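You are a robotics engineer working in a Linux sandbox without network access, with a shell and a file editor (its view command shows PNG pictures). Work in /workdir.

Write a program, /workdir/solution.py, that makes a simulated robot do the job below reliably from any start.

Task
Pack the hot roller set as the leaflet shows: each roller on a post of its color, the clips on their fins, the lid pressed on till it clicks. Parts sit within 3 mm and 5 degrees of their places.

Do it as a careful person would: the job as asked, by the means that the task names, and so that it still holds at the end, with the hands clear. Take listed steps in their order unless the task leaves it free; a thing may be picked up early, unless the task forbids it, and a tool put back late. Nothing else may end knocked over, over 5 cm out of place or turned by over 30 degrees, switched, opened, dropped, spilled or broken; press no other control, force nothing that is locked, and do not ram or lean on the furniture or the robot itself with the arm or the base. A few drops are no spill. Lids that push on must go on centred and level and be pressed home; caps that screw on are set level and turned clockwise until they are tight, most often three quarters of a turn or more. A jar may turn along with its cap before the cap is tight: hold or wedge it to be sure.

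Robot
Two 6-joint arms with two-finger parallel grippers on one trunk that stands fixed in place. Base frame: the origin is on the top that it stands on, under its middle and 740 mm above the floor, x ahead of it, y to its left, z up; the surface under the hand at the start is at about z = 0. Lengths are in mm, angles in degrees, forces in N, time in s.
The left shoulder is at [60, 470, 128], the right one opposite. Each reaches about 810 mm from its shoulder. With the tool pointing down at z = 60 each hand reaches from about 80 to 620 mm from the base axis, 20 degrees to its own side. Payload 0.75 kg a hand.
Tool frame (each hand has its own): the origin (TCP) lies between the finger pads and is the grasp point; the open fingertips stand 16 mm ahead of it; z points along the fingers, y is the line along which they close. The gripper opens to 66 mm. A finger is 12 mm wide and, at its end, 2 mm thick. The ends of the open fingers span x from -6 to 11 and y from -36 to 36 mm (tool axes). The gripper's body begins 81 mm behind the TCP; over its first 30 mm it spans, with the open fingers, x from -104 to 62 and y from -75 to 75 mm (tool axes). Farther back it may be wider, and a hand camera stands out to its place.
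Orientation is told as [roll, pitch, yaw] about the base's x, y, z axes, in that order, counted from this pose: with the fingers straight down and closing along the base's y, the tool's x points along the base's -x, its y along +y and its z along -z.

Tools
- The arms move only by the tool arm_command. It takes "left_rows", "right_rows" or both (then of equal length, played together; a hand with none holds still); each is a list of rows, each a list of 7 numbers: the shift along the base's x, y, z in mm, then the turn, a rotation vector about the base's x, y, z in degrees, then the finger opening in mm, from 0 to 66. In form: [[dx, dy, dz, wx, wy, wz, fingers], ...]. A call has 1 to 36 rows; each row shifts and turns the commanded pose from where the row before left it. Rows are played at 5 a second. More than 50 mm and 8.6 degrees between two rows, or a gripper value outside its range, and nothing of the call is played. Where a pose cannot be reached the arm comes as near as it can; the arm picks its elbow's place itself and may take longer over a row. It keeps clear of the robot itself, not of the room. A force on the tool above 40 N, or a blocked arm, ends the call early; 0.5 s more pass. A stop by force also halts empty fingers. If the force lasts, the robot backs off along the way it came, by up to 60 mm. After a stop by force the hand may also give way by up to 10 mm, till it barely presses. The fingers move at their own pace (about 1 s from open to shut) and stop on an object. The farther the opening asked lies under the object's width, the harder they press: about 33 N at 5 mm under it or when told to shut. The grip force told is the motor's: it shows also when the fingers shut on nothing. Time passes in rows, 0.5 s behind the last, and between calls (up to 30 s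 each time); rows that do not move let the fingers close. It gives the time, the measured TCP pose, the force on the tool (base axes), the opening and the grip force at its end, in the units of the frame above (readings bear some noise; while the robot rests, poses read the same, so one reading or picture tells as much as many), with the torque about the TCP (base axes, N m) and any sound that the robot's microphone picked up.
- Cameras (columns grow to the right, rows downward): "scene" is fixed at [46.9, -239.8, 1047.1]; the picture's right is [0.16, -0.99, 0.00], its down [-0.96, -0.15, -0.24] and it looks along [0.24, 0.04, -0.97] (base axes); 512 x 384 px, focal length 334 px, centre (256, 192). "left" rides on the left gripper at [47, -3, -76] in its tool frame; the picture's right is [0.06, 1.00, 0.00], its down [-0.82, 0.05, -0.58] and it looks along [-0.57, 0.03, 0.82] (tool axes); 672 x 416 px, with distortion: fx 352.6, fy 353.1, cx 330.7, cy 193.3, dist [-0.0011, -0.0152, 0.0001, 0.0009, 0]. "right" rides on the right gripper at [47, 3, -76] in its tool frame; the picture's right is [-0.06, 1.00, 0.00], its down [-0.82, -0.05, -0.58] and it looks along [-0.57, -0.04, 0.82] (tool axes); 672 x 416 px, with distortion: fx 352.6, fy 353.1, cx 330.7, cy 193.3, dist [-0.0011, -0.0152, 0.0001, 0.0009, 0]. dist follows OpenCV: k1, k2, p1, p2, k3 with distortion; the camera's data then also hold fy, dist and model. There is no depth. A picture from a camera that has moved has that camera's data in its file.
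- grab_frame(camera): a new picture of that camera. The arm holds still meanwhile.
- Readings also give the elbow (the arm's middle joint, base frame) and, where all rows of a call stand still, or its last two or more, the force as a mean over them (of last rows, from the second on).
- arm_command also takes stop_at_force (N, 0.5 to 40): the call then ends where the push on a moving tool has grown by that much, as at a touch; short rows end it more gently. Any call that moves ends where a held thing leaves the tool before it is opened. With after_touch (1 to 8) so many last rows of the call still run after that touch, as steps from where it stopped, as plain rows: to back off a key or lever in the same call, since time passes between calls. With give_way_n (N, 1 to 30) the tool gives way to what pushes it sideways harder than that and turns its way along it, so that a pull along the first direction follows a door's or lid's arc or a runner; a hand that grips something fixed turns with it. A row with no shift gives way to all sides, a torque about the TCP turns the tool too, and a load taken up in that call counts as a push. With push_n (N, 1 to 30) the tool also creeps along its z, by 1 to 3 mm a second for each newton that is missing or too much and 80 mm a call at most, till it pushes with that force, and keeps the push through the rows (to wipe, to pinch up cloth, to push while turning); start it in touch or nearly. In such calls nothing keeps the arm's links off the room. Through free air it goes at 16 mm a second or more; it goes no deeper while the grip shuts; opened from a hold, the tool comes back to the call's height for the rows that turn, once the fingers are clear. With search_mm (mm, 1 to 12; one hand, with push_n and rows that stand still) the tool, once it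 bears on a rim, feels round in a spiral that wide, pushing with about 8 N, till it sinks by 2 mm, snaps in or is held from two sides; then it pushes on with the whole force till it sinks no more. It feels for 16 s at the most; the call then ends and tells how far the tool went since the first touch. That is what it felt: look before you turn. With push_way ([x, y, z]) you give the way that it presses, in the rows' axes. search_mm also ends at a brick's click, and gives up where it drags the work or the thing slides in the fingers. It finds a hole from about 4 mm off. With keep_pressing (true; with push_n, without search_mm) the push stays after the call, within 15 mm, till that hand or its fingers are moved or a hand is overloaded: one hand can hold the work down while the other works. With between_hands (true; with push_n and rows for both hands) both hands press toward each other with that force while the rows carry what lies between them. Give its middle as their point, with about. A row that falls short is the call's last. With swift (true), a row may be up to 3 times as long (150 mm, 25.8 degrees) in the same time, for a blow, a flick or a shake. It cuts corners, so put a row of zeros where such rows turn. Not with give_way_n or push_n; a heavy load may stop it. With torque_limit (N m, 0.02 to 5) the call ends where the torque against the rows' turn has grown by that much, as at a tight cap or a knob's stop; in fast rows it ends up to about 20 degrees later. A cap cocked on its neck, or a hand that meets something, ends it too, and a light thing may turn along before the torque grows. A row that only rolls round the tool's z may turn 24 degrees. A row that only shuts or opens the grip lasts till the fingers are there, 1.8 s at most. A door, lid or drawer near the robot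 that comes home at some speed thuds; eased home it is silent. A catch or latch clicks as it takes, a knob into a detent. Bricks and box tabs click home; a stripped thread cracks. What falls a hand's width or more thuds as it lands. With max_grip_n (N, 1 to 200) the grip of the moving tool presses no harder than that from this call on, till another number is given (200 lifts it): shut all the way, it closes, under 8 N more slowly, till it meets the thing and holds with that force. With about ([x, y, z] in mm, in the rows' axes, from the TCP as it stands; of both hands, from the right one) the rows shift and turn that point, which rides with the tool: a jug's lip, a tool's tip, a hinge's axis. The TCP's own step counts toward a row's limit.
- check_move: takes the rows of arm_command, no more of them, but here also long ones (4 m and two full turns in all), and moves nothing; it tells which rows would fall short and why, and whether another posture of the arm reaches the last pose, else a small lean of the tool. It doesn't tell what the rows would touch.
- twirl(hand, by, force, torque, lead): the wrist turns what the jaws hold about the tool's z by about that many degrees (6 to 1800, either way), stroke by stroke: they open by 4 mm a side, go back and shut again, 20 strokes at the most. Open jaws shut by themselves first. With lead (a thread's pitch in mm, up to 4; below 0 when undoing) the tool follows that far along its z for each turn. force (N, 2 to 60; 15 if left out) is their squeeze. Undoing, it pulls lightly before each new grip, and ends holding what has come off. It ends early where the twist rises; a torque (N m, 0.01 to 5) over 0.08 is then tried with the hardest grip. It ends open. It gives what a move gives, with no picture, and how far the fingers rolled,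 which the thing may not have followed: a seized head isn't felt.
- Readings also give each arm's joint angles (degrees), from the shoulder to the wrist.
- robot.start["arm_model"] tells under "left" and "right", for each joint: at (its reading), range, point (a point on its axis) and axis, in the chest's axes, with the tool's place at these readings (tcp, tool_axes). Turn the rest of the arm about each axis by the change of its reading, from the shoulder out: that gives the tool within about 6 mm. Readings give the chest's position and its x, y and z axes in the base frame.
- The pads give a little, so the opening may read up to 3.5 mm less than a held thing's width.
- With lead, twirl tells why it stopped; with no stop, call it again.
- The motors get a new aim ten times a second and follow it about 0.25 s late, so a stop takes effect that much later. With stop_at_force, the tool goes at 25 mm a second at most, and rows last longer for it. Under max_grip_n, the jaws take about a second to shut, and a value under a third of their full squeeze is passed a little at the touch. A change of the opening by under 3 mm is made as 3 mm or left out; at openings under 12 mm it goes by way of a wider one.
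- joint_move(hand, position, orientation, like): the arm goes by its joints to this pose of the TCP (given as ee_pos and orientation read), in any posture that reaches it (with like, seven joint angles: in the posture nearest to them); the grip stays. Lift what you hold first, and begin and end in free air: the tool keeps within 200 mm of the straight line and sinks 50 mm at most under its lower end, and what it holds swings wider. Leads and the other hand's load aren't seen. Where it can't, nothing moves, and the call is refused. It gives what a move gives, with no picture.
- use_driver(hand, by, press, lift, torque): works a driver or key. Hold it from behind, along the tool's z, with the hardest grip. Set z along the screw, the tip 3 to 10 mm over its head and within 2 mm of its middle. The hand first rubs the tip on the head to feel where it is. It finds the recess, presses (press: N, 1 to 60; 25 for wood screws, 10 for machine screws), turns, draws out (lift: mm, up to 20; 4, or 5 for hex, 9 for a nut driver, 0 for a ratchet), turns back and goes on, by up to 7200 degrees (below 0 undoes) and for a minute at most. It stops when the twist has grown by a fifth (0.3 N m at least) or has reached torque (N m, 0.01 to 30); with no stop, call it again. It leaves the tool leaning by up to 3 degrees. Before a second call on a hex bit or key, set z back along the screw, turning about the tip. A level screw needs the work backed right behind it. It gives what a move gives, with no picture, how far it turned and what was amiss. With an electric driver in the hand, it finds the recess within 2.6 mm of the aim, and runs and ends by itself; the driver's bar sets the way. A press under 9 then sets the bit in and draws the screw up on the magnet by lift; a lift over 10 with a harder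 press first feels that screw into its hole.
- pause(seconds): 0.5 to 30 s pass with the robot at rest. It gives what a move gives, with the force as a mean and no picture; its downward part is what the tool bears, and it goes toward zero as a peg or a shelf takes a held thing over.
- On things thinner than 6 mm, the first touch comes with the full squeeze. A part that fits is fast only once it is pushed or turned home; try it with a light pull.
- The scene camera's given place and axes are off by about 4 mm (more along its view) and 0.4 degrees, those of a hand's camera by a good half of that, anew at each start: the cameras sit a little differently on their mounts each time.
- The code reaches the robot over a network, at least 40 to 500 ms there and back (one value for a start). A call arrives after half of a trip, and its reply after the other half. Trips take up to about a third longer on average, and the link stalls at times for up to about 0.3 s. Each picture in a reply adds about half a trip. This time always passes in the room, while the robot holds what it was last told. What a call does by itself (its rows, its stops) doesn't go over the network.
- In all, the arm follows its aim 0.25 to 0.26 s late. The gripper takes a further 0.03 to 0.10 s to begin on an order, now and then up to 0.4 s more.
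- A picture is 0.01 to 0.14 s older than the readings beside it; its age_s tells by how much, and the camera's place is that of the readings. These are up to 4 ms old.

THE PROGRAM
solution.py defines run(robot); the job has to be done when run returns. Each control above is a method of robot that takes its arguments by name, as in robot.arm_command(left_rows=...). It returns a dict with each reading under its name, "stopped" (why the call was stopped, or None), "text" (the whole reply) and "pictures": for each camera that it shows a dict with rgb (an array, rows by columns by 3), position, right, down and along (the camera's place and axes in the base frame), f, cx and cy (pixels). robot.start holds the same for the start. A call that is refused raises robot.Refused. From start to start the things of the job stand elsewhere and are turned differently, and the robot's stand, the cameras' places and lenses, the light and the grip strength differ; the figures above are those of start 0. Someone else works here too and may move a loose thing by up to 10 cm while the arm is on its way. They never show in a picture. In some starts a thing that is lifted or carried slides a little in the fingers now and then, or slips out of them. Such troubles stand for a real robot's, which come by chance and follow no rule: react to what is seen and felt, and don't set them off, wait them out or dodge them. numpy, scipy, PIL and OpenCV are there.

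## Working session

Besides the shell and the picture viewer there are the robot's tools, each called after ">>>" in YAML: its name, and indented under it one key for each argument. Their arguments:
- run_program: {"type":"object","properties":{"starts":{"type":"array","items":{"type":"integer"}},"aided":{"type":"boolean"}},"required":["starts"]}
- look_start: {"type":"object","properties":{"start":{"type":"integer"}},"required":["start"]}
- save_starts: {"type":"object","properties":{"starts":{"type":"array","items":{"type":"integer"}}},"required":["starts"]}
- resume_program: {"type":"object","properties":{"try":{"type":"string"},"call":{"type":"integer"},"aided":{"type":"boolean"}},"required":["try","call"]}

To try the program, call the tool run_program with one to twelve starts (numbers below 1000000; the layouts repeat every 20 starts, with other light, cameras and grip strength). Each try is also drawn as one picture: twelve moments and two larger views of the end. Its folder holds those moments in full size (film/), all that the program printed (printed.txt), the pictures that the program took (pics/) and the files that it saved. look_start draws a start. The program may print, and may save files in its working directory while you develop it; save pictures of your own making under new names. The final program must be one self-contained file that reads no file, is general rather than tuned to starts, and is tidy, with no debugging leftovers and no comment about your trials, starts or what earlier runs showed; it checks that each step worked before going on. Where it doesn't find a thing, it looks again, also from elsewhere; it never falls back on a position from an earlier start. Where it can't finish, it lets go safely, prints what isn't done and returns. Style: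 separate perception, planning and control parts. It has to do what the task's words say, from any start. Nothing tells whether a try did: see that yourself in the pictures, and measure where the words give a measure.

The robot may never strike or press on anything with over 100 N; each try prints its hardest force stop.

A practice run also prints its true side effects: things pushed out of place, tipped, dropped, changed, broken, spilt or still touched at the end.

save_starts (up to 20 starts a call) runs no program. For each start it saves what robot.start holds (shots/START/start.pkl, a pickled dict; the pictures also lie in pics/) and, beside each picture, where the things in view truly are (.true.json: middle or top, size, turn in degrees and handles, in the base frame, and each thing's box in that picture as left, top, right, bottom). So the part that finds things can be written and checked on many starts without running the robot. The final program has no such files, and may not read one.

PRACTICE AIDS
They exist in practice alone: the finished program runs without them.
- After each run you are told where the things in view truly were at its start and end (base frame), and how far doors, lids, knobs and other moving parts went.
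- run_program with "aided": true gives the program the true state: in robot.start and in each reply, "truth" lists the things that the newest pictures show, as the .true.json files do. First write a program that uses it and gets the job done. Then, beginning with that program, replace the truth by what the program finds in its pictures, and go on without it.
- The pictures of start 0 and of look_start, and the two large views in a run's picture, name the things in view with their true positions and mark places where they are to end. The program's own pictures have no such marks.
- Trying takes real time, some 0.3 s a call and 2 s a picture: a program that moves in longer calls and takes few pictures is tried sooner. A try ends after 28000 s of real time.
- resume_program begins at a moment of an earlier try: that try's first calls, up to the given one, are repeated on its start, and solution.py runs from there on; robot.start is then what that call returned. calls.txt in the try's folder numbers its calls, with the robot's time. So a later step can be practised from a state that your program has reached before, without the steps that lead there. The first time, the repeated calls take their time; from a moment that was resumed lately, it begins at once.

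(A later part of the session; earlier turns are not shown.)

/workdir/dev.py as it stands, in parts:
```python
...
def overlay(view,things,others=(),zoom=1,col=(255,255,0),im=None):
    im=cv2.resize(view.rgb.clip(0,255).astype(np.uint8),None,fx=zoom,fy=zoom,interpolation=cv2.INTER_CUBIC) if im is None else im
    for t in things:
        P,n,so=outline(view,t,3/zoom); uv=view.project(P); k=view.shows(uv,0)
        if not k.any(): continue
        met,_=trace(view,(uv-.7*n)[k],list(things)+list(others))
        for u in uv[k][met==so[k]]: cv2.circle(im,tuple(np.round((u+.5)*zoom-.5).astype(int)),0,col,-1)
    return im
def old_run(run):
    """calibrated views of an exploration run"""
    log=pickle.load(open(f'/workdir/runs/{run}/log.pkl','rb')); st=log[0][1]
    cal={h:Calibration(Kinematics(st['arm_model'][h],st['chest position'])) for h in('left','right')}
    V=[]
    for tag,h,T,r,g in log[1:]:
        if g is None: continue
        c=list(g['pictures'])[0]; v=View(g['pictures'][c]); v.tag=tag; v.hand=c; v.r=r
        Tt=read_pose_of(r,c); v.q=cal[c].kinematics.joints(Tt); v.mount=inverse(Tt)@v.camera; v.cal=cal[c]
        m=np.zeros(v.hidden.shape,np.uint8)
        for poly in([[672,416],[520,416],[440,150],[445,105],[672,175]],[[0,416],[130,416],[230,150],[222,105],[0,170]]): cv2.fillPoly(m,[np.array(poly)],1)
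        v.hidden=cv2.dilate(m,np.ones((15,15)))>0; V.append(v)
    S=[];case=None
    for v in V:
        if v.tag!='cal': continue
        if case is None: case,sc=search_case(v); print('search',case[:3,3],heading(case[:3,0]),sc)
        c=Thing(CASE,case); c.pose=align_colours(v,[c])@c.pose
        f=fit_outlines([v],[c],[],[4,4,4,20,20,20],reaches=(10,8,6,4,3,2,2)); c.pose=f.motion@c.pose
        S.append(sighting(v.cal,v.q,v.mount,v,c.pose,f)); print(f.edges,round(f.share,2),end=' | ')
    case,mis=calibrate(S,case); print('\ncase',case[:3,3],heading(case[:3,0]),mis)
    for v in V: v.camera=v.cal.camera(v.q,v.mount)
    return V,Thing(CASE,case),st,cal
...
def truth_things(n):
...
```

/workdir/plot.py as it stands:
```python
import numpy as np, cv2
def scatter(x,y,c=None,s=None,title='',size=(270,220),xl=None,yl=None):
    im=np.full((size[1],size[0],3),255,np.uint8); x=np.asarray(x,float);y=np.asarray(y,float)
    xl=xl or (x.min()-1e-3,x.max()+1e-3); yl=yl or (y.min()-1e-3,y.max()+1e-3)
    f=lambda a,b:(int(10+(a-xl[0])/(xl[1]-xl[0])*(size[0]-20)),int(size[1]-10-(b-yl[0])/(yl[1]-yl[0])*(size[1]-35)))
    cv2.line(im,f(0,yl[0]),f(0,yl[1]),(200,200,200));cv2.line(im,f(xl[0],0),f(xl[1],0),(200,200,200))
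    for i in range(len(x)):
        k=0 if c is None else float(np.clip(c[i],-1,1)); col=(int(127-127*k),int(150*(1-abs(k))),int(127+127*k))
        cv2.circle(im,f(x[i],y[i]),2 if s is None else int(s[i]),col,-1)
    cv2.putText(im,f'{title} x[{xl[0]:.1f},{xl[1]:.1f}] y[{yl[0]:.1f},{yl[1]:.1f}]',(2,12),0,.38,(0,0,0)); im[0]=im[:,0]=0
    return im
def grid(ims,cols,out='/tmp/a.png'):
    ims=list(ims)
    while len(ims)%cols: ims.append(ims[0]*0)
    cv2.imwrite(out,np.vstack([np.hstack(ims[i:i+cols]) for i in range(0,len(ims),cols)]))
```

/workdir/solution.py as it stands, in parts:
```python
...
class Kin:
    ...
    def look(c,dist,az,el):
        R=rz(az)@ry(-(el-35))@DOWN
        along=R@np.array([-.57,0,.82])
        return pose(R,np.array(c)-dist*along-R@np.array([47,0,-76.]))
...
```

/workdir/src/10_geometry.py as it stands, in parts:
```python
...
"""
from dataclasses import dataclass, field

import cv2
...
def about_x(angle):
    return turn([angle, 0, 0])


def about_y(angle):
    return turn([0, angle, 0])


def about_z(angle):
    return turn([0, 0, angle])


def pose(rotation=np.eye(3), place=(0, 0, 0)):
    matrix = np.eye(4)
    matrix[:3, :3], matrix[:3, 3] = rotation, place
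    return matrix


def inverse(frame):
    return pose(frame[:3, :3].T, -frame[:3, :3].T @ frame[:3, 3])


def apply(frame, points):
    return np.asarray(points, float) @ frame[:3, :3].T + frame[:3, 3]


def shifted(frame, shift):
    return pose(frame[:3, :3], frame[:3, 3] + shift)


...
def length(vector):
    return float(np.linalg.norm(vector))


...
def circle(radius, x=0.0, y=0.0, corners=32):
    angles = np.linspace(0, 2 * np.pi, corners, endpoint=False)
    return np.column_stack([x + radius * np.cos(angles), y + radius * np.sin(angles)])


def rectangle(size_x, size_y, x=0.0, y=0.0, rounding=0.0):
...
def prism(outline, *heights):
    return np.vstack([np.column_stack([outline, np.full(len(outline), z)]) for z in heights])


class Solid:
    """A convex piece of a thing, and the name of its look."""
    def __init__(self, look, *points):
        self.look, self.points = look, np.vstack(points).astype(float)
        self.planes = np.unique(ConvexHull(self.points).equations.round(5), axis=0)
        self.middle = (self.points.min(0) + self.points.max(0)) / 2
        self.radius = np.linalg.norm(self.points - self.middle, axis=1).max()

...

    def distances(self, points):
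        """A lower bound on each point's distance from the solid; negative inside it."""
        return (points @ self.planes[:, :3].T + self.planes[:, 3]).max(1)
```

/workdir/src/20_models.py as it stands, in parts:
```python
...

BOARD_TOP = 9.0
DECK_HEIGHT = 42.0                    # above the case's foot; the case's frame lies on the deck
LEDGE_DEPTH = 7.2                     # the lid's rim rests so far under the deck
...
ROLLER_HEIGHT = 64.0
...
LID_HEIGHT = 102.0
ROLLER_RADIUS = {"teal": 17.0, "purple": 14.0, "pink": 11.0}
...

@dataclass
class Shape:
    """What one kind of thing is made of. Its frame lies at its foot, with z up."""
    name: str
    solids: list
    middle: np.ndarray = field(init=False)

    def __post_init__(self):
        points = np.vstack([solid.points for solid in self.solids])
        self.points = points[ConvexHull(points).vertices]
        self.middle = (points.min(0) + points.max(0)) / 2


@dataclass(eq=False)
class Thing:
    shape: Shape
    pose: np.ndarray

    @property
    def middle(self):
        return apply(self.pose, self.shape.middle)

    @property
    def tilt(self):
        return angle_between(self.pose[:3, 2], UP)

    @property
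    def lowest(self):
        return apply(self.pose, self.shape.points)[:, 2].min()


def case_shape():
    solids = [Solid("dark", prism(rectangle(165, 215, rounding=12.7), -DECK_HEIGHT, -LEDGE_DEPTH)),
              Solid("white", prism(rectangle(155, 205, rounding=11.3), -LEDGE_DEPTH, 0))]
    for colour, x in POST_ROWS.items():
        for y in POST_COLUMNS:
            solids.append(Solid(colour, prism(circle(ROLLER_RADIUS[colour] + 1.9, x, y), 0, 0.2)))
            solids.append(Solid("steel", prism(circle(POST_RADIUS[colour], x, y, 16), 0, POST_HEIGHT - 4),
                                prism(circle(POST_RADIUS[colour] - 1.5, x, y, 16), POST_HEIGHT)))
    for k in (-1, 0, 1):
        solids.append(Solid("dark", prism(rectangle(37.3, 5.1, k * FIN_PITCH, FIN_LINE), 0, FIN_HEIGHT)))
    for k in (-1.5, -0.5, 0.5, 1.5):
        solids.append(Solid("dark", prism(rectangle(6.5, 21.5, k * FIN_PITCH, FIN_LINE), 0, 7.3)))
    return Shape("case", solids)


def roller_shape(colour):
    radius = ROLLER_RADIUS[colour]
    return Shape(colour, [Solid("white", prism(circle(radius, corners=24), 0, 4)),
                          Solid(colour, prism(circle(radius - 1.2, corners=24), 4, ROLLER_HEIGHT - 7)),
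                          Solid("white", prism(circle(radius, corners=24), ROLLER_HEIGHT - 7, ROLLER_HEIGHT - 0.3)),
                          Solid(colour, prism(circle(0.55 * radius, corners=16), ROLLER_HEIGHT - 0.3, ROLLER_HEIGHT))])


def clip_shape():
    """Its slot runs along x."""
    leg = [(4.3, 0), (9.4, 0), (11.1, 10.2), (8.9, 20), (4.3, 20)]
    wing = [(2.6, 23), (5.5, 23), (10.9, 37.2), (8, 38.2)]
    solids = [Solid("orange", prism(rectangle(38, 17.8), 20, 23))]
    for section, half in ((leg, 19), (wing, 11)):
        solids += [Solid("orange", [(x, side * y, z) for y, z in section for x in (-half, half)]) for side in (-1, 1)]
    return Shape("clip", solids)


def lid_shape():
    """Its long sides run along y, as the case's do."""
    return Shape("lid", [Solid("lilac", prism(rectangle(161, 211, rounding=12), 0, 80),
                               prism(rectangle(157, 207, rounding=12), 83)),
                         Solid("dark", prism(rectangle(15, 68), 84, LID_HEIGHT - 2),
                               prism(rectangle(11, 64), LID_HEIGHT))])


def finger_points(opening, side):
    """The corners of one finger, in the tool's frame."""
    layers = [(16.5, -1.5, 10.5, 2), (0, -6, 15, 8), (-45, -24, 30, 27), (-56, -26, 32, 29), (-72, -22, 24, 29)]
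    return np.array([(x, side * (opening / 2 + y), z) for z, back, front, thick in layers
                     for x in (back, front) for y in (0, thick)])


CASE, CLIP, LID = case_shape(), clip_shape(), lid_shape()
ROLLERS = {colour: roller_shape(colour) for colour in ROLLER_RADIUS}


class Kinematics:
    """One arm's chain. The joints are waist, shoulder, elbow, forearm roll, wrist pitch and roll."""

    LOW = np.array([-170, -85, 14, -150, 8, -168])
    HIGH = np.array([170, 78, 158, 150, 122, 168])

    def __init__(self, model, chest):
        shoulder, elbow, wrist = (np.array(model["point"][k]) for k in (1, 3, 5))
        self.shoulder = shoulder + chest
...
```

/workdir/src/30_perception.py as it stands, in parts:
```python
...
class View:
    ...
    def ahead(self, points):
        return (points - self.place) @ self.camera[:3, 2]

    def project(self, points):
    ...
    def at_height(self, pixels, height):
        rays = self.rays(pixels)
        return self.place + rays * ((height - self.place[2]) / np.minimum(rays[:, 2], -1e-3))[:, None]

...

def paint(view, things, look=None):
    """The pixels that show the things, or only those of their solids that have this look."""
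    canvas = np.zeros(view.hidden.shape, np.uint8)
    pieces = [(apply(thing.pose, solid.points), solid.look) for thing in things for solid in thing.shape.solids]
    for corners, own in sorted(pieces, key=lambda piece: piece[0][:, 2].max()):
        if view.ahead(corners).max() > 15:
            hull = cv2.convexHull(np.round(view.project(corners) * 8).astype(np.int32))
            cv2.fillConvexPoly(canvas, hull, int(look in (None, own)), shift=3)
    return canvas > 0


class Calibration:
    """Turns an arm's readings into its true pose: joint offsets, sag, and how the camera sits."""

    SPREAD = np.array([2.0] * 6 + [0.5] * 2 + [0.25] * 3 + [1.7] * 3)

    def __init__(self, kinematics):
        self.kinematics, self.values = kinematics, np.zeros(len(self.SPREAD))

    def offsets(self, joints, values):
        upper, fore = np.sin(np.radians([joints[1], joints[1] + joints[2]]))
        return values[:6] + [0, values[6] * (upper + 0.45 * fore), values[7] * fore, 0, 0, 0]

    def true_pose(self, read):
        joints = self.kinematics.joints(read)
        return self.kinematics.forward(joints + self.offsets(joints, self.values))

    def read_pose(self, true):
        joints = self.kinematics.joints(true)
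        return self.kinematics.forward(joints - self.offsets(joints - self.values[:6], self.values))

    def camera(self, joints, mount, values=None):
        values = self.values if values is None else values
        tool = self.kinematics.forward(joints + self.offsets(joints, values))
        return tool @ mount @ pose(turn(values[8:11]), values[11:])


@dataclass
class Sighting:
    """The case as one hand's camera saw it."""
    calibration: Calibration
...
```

```bash
cd /workdir && python3 - <<'E'
s=open('/workdir/src/20_models.py').read()
s=s.replace('''    name: str
    solids: list
    middle: np.ndarray = field(init=False)

    def __post_init__(self):
        points = np.vstack([solid.points for solid in self.solids])
        self.points = points[ConvexHull(points).vertices]
        self.middle = (points.min(0) + points.max(0)) / 2
''','''    name: str
    colour: str
    solids: list
    holds: list = ()                  # the ways to take it
    rests: list = ()                  # the ways it can lie, upright first, each with the turn that repeats it

    def __post_init__(self):
        points = np.vstack([solid.points for solid in self.solids])
        self.points = points[ConvexHull(points).vertices]
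        self.middle = (points.min(0) + points.max(0)) / 2
        self.radius = np.linalg.norm(self.points - self.middle, axis=1).max()
        self.skin = np.vstack([solid.skin(max(4.0, solid.radius / 15)) for solid in self.solids])
''')
s=s.replace('''@dataclass
class Shape:''','''@dataclass
class Hold:
    """Where the pads go on a shape, the line along which they close, and how much it is disliked."""
    point: tuple
    across: np.ndarray
    width: float
    cost: float = 0.0


@dataclass(eq=False)
class Shape:''')
s=s.replace('''    @property
    def lowest(self):
        return apply(self.pose, self.shape.points)[:, 2].min()
''','''    @property
    def corners(self):
        return apply(self.pose, self.shape.points)

    @property
    def lowest(self):
        return self.corners[:, 2].min()

    @property
    def highest(self):
        return self.corners[:, 2].max()


def resting(shape, rotation, place):
    """The shape turned so, its middle above the place and its lowest point level with it."""
    thing = Thing(shape, pose(rotation))
    return Thing(shape, pose(rotation, place - np.r_[thing.middle[:2], thing.lowest]))
''')
s=s.replace('return Shape("case", solids)','return Shape("case", "white", solids)')
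a=s.index('def roller_shape'); b=s.index('class Kinematics')
s=s[:a]+'''def roller_shape(colour):
    radius, cap, dot = ROLLER_RADIUS[colour], ROLLER_HEIGHT - 7, ROLLER_HEIGHT - 0.3
    layers = [("white", radius, 0, 2.5), (colour, radius - 1.6, 2.5, cap), ("white", radius, cap, dot),
              (colour, 0.55 * radius, dot, ROLLER_HEIGHT)]
    return Shape(f"{colour} roller", colour,
                 [Solid(look, prism(circle(size, corners=24), low, high)) for look, size, low, high in layers],
                 [Hold((0, 0, ROLLER_HEIGHT - 11), about_z(yaw)[:, 1], 2 * radius) for yaw in range(0, 360, 15)],
                 [(np.eye(3), 1), (about_y(90), 360), (about_x(180), 1)])


def clip_shape():
    """Its slot runs along x."""
    leg = [(4.3, 0), (9.4, 0), (11.1, 10.2), (8.9, 20), (4.3, 20)]
    wing = [(2.6, 23), (5.5, 23), (10.9, 37.2), (8, 38.2)]
    solids = [Solid("orange", prism(rectangle(38, 17.8), 20, 23))]
    for section, half in ((leg, 19), (wing, 11)):
        solids += [Solid("orange", [(x, side * y, z) for y, z in section for x in (-half, half)]) for side in (-1, 1)]
    holds = []
    for side in (-1, 1):
        holds += [Hold((0, 0, z), np.array([0, side, 0]), 22, cost) for z, cost in ((31, 0), (15, 0.5))]
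        holds += [Hold((0, 0, z), np.array([side, 0, 0]), 38, cost) for z, cost in ((25, 0), (15, 0.5))]
    return Shape("clip", "orange", solids, holds,
                 [(np.eye(3), 180), (about_x(90), 360), (about_y(90), 360), (about_x(180), 180)])


def lid_shape():
    """Its long sides run along y, as the case's do."""
    shell = Solid("lilac", prism(rectangle(161, 211, rounding=12), 0, 80), prism(rectangle(157, 207, rounding=12), 83))
    handle = Solid("dark", prism(rectangle(15, 68), 84, LID_HEIGHT - 2), prism(rectangle(11, 64), LID_HEIGHT))
    return Shape("lid", "lilac", [shell, handle],
                 [Hold((0, 0, LID_HEIGHT - 3), np.array([side, 0, 0]), 15) for side in (-1, 1)], [(np.eye(3), 180)])


@lru_cache(maxsize=None)
def hand_shape(opening):
    """The two fingers, the rail, the housings and the camera, in the tool's frame."""
    layers = [(16.5, -1.5, 10.5, 2), (0, -6, 14, 8), (-45, -24, 28, 26), (-56, -26, 31, 29), (-72, -22, 24, 29)]
    fingers = [Solid("dark", [(x, side * (opening / 2 + y), z) for z, back, front, thick in layers
                              for x in (back, front) for y in (0, thick)]) for side in (-1, 1)]
    body = [Solid("dark", prism(rectangle(size_x, size_y, x), near, far)) for size_x, size_y, x, near, far in
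            ((52, 154, 0, -70, -100), (66, 64, 0, -100, -200), (76, 60, -67, -81, -135), (34, 44, 52, -70, -92))]
    return Shape("hand", "dark", fingers + body)


def bench_shape():
    """The board, and the room behind it that the leaflet may take up. Its frame lies under the case."""
    leaflet = Solid("ground", prism(rectangle(200, 580, 279), 0), prism(rectangle(105, 580, 326), 270))
    return Shape("bench", "ground", [Solid("ground", prism(rectangle(*BOARD_SIZE), 0, BOARD_TOP)), leaflet])


CASE, CLIP, LID, BENCH = case_shape(), clip_shape(), lid_shape(), bench_shape()
ROLLERS = {colour: roller_shape(colour) for colour in ROLLER_RADIUS}
PARTS = [*ROLLERS.values(), CLIP]
PAD = np.array([3.0, 0.0, 5.0])       # the middle of the finger pads, in the tool's frame


'''+s[b:]
s=s.replace('BOARD_TOP = 9.0','BOARD_TOP = 9.0\nBOARD_SIZE = (320.0, 780.0)')
open('/workdir/src/20_models.py','w').write(s)

s=open('/workdir/src/10_geometry.py').read()
s=s.replace('from dataclasses import dataclass, field','from dataclasses import dataclass\nfrom functools import lru_cache')
s=s.replace('''        self.planes = np.unique(ConvexHull(self.points).equations.round(5), axis=0)
''','''        hull = ConvexHull(self.points)
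        self.planes, self.triangles = np.unique(hull.equations.round(5), axis=0), self.points[hull.simplices]
''')
s=s.replace('''    def distances(self, points):''','''    def skin(self, spacing):
        """Points all over its surface."""
        points = [self.points]
        for triangle in self.triangles:
            count = int(np.linalg.norm(triangle - np.roll(triangle, 1, 0), axis=1).max() / spacing) + 1
            first, second = np.triu_indices(count + 1)
            points.append(np.column_stack([first, second - first, count - second]) / count @ triangle)
        points = np.vstack(points)
        return points[np.unique((points / spacing).round(), axis=0, return_index=True)[1]]

    def distances(self, points):''')
open('/workdir/src/10_geometry.py','w').write(s)

s=open('/workdir/src/30_perception.py').read()
a=s.index('def paint('); b=s.index('class Calibration')
s=s[:a]+'''def paint(view, things, look=None):
    """The pixels that show the things, or only those of their solids that have this look."""
    canvas = np.zeros(view.hidden.shape, np.uint8)
    for thing in sorted(things, key=lambda thing: (thing.shape is not CASE, -length(thing.middle - view.place))):
        level = apply(inverse(thing.pose), view.place)[2]
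        for solid in sorted(thing.shape.solids, key=lambda solid: -abs(solid.points[:, 2] - level).min()):
            corners = apply(thing.pose, solid.points)
            if view.ahead(corners).max() > 15:
                hull = cv2.convexHull(np.round(view.project(corners) * 8).astype(np.int32))
                cv2.fillConvexPoly(canvas, hull, int(look in (None, solid.look)), shift=3)
    return canvas > 0


def grown(mask, by):
    return cv2.dilate(mask.astype(np.uint8), np.ones((2 * by + 1, 2 * by + 1), np.uint8)) > 0


def evidence(view, colour, known):
    """For each pixel: 1 where it has the colour, -1 where it has none, 0 where it cannot tell."""
    coloured = np.any(list(view.colours.values()), axis=0)
    votes = np.where(view.colours[colour], 1, np.where(coloured, -0.3, -1)).astype(np.float32)
    votes[view.hidden | grown(paint(view, known, colour), 4)] = 0
    return votes


def support(views, votes, thing):
    """The votes for the thing, the pixels that could vote, and about how many it covers in all."""
    total = np.zeros(3)
    for view, own in zip(views, votes):
        painted, corners = paint(view, [thing], thing.shape.colour), thing.corners
        if painted.any():
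            pixels = view.project(corners).astype(np.float32)
            inside = max(paint(view, [thing]).sum(), 1) / cv2.contourArea(cv2.convexHull(pixels))
            total += own[painted].sum(), np.count_nonzero(own[painted]), painted.sum() / min(inside / 0.8, 1)
    return total


def lay_on_blob(view, votes, thing, reach):
    """The thing moved along the ground, by up to reach pixels, to where it gets most votes."""
    painted = paint(view, [thing], thing.shape.colour).astype(np.uint8)
    left, top, width, height = cv2.boundingRect(painted)
    if not width:
        return thing
    around = np.pad(votes, reach)[top:top + height + 2 * reach, left:left + width + 2 * reach]
    score = cv2.matchTemplate(around, painted[top:top + height, left:left + width].astype(np.float32), cv2.TM_CCORR)
    shift = np.array(cv2.minMaxLoc(cv2.GaussianBlur(score, (0, 0), 1))[3]) - reach
    place = view.at_height([view.project(thing.middle) + shift], thing.middle[2])[0]
    return Thing(thing.shape, shifted(thing.pose, place - thing.middle))


def explain_blob(views, votes, k, pixel, shape, ground):
    """The way of lying that fits best with a blob of the k-th view, and how well it fits (up to 1)."""
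    best, view = (-np.inf, 0.0, None), views[k]
    for rest, period in shape.rests:
        for yaw in range(0, period, 15):
            thing, floor = resting(shape, about_z(yaw) @ rest, np.zeros(3)), BOARD_TOP
            for _ in range(2):
                floor = ground(view.at_height([pixel], floor + thing.middle[2])[0])
            place = view.at_height([pixel], floor + thing.middle[2])[0]
            thing = Thing(shape, shifted(thing.pose, place - thing.middle))
            reach = int(0.7 * shape.radius * view.matrix[0, 0] / length(place - view.place))
            thing = lay_on_blob(view, votes[k], lay_on_blob(view, votes[k], thing, reach), reach // 3)
            score, voters, _ = support(views, votes, thing)
            score -= 0.1 * voters * (thing.tilt > 45)
            if score > best[0]:
                best = (score, score / max(voters, 1), thing)
        if best[1] > 0.78:
            break
    return best[2], best[1]


def find_parts(views, shape, known, ground, in_bounds):
    """The parts of this shape that the views show besides the known things, each with its fit."""
    found, spent = [], [np.zeros_like(view.hidden) for view in views]
    for _ in range(8):
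        votes = [evidence(view, shape.colour, known + [thing for thing, _ in found]) for view in views]
        blobs = []
        for k, view in enumerate(views):
            free = cv2.morphologyEx(((votes[k] > 0) & ~spent[k]).astype(np.uint8), cv2.MORPH_OPEN, np.ones((3, 3)))
            count, labels, stats, centres = cv2.connectedComponentsWithStats(free)
            for label in range(1, count):
                place = view.at_height([centres[label]], 35)[0]
                area = stats[label, 4] * (length(place - view.place) / view.matrix[0, 0]) ** 2
                if 70 < area < 9000 and stats[label, 4] > 25 and in_bounds(place):
                    blobs.append((stats[label, 4], k, centres[label], labels, label))
        if not blobs:
            break
        _, k, pixel, labels, label = max(blobs, key=lambda blob: blob[0])
        thing, quality = explain_blob(views, votes, k, pixel, shape, ground)
        _, voters, whole = support(views, votes, thing)
        if quality > 0.4 and voters > 0.35 * whole:
            found.append((thing, quality))
        else:
            spent[k] |= labels == label
    return found


'''+s[b:]
open('/workdir/src/30_perception.py','w').write(s)
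s=open('/workdir/dev.py').read()
a=s.index("        m=np.zeros(v.hidden"); b=s.index("    S=[];case=None")
s=s[:a]+'''        v.hidden=grown(paint(v,[Thing(hand_shape(round(r[c+'_width'])),Tt)]),6); V.append(v)
'''+s[b:]
open('/workdir/dev.py','w').write(s)
E
cat > /tmp/t6.py <<'E'
import time; t0=time.time()
exec(open('/workdir/dev.py').read()); print('load',time.time()-t0,[len(s.skin) for s in(CASE,CLIP,LID,BENCH,ROLLERS['teal'])])
V,case,st,cal=old_run('006_start0')
T=truth_things(0)
ground=lambda p: 9. if abs(p[0]-358)<160 and abs(p[1]+30)<390 else 0.
inb=lambda p: 40<p[0]<570 and -600<p[1]<450
vs=[v for v in V if v.hand=='right' and v.tag in('cal','fing')]
ims=[]
for v in [vs[0],vs[2],vs[4],vs[7]]:
    t0=time.time(); F=[]
    for sh in PARTS: F+=find_parts([v],sh,[case],ground,inb)
    print(round(time.time()-t0,2),[(t.shape.name[:4],round(q,2),round(t.tilt),round(min(length(t.middle-o.middle) for o in T if o.shape is t.shape))) for t,q in F])
    im=overlay(v,[t for t,q in F]); im[v.hidden]//=2; ims.append(im[::-1,::-1,::-1].copy())
grid(ims,2)
E
python3 /tmp/t6.py
```

```text
load 0.5914289951324463 [4457, 552, 1940, 1560, 743]
search [360.56 -32.73  51.  ] -4.000000000000019 0.6694266824467188
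768 0.88 | 912 0.95 | 778 0.89 | 664 0.92 | 818 0.9 | 811 0.86 | 708 0.76 | 709 0.86 | 
case [359.11 -28.01  51.02] 0.2440666868910477 [0.45 0.71 0.75 0.27 0.6  0.54 1.15 1.28]
0.1 [('teal', np.float64(0.7), 0, 1)]
0.01 []
0.54 [('purp', np.float64(0.87), 0, 4), ('purp', np.float64(0.55), 0, 2), ('pink', np.float64(0.86), 0, 3), ('pink', np.float64(0.79), 0, 2), ('clip', np.float64(0.67), 0, 1)]
0.6 [('purp', np.float64(0.85), 0, 3), ('purp', np.float64(0.57), 0, 2), ('pink', np.float64(0.77), 0, 2), ('clip', np.float64(0.66), 0, 1)]
```

View /tmp/a.png

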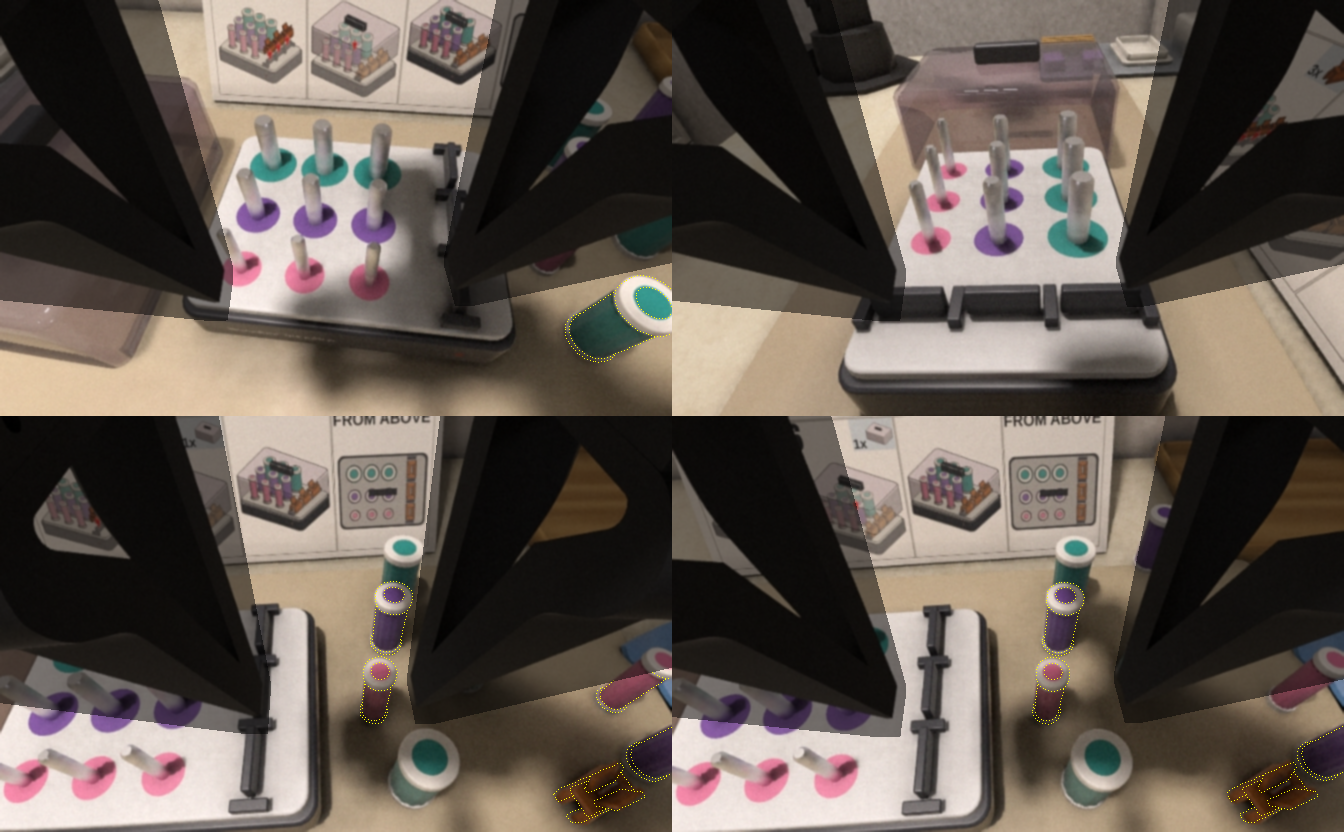

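```bash
cd /workdir && cat > /tmp/t7.py <<'E'
exec(open('/workdir/dev.py').read())
import io,contextlib
ims=[]
for run,n in(('006_start0',0),('005_start3',3),('005_start5',5)):
  with contextlib.redirect_stdout(io.StringIO()): V,case,st,cal=old_run(run)
  T=truth_things(n); T=[t for t in T if t.shape is not LID and t.t['tilt']<5]
  for h in('right','left'):
    im=np.full((400,400,3),255,np.uint8); W=[]
    vs=[v for v in V if v.hand==h and v.tag!='side']
    for v in vs:
        m=~grown(~paint(v,[case],'white'),4)&~v.hidden
        if m.sum()>500: W.append(np.median(np.log(v.rgb[m]+6),0))
    w=np.mean(W,0); print(run,h,np.exp(w).round(), (w-w.mean()).round(3))
    for v in vs:
        L=np.log(v.rgb+6)-w; a=L[...,0]-L[...,1]; b=L[...,2]-(L[...,0]+L[...,1])/2
        bg=~grown(paint(v,T+[case]),8)&~v.hidden
        yy,xx=np.mgrid[:416,:672]; sel=bg&(np.random.rand(416,672)<.02); P=v.at_height(np.c_[xx[sel],yy[sel]],35); k=(P[:,0]<560)&(abs(P[:,1]-case.pose[1,3]+100)<420)&(P[:,0]>60)
        im[np.clip(200-b[sel][k]*150,0,399).astype(int),np.clip(200+a[sel][k]*150,0,399).astype(int)]=(170,170,170)
    for v in vs:
        L=np.log(v.rgb+6)-w; a=L[...,0]-L[...,1]; b=L[...,2]-(L[...,0]+L[...,1])/2
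        for c in HUES:
            m=~grown(~paint(v,T+[case],c),3)&~v.hidden&~paint(v,[case])&(np.random.rand(416,672)<.2)
            im[np.clip(200-b[m]*150,0,399).astype(int),np.clip(200+a[m]*150,0,399).astype(int)]=PALETTE[c][::-1]
    for r in(.2,.4,.6,.8): cv2.circle(im,(200,200),int(r*150),(0,0,0))
    im[200]=im[:,200]=0; ims.append(im)
grid(ims,3)
E
python3 /tmp/t7.py
```

```text
006_start0 right [195. 186. 179.] [ 0.05 -0.   -0.04]
006_start0 left [199. 188. 182.] [ 0.05 -0.01 -0.04]
005_start3 right [211. 202. 188.] [ 0.05  0.01 -0.06]
005_start3 left [200. 196. 192.] [ 0.02  0.   -0.02]
005_start5 right [228. 221. 201.] [ 0.05  0.02 -0.07]
005_start5 left [180. 168. 146.] [ 0.09  0.02 -0.12]
```

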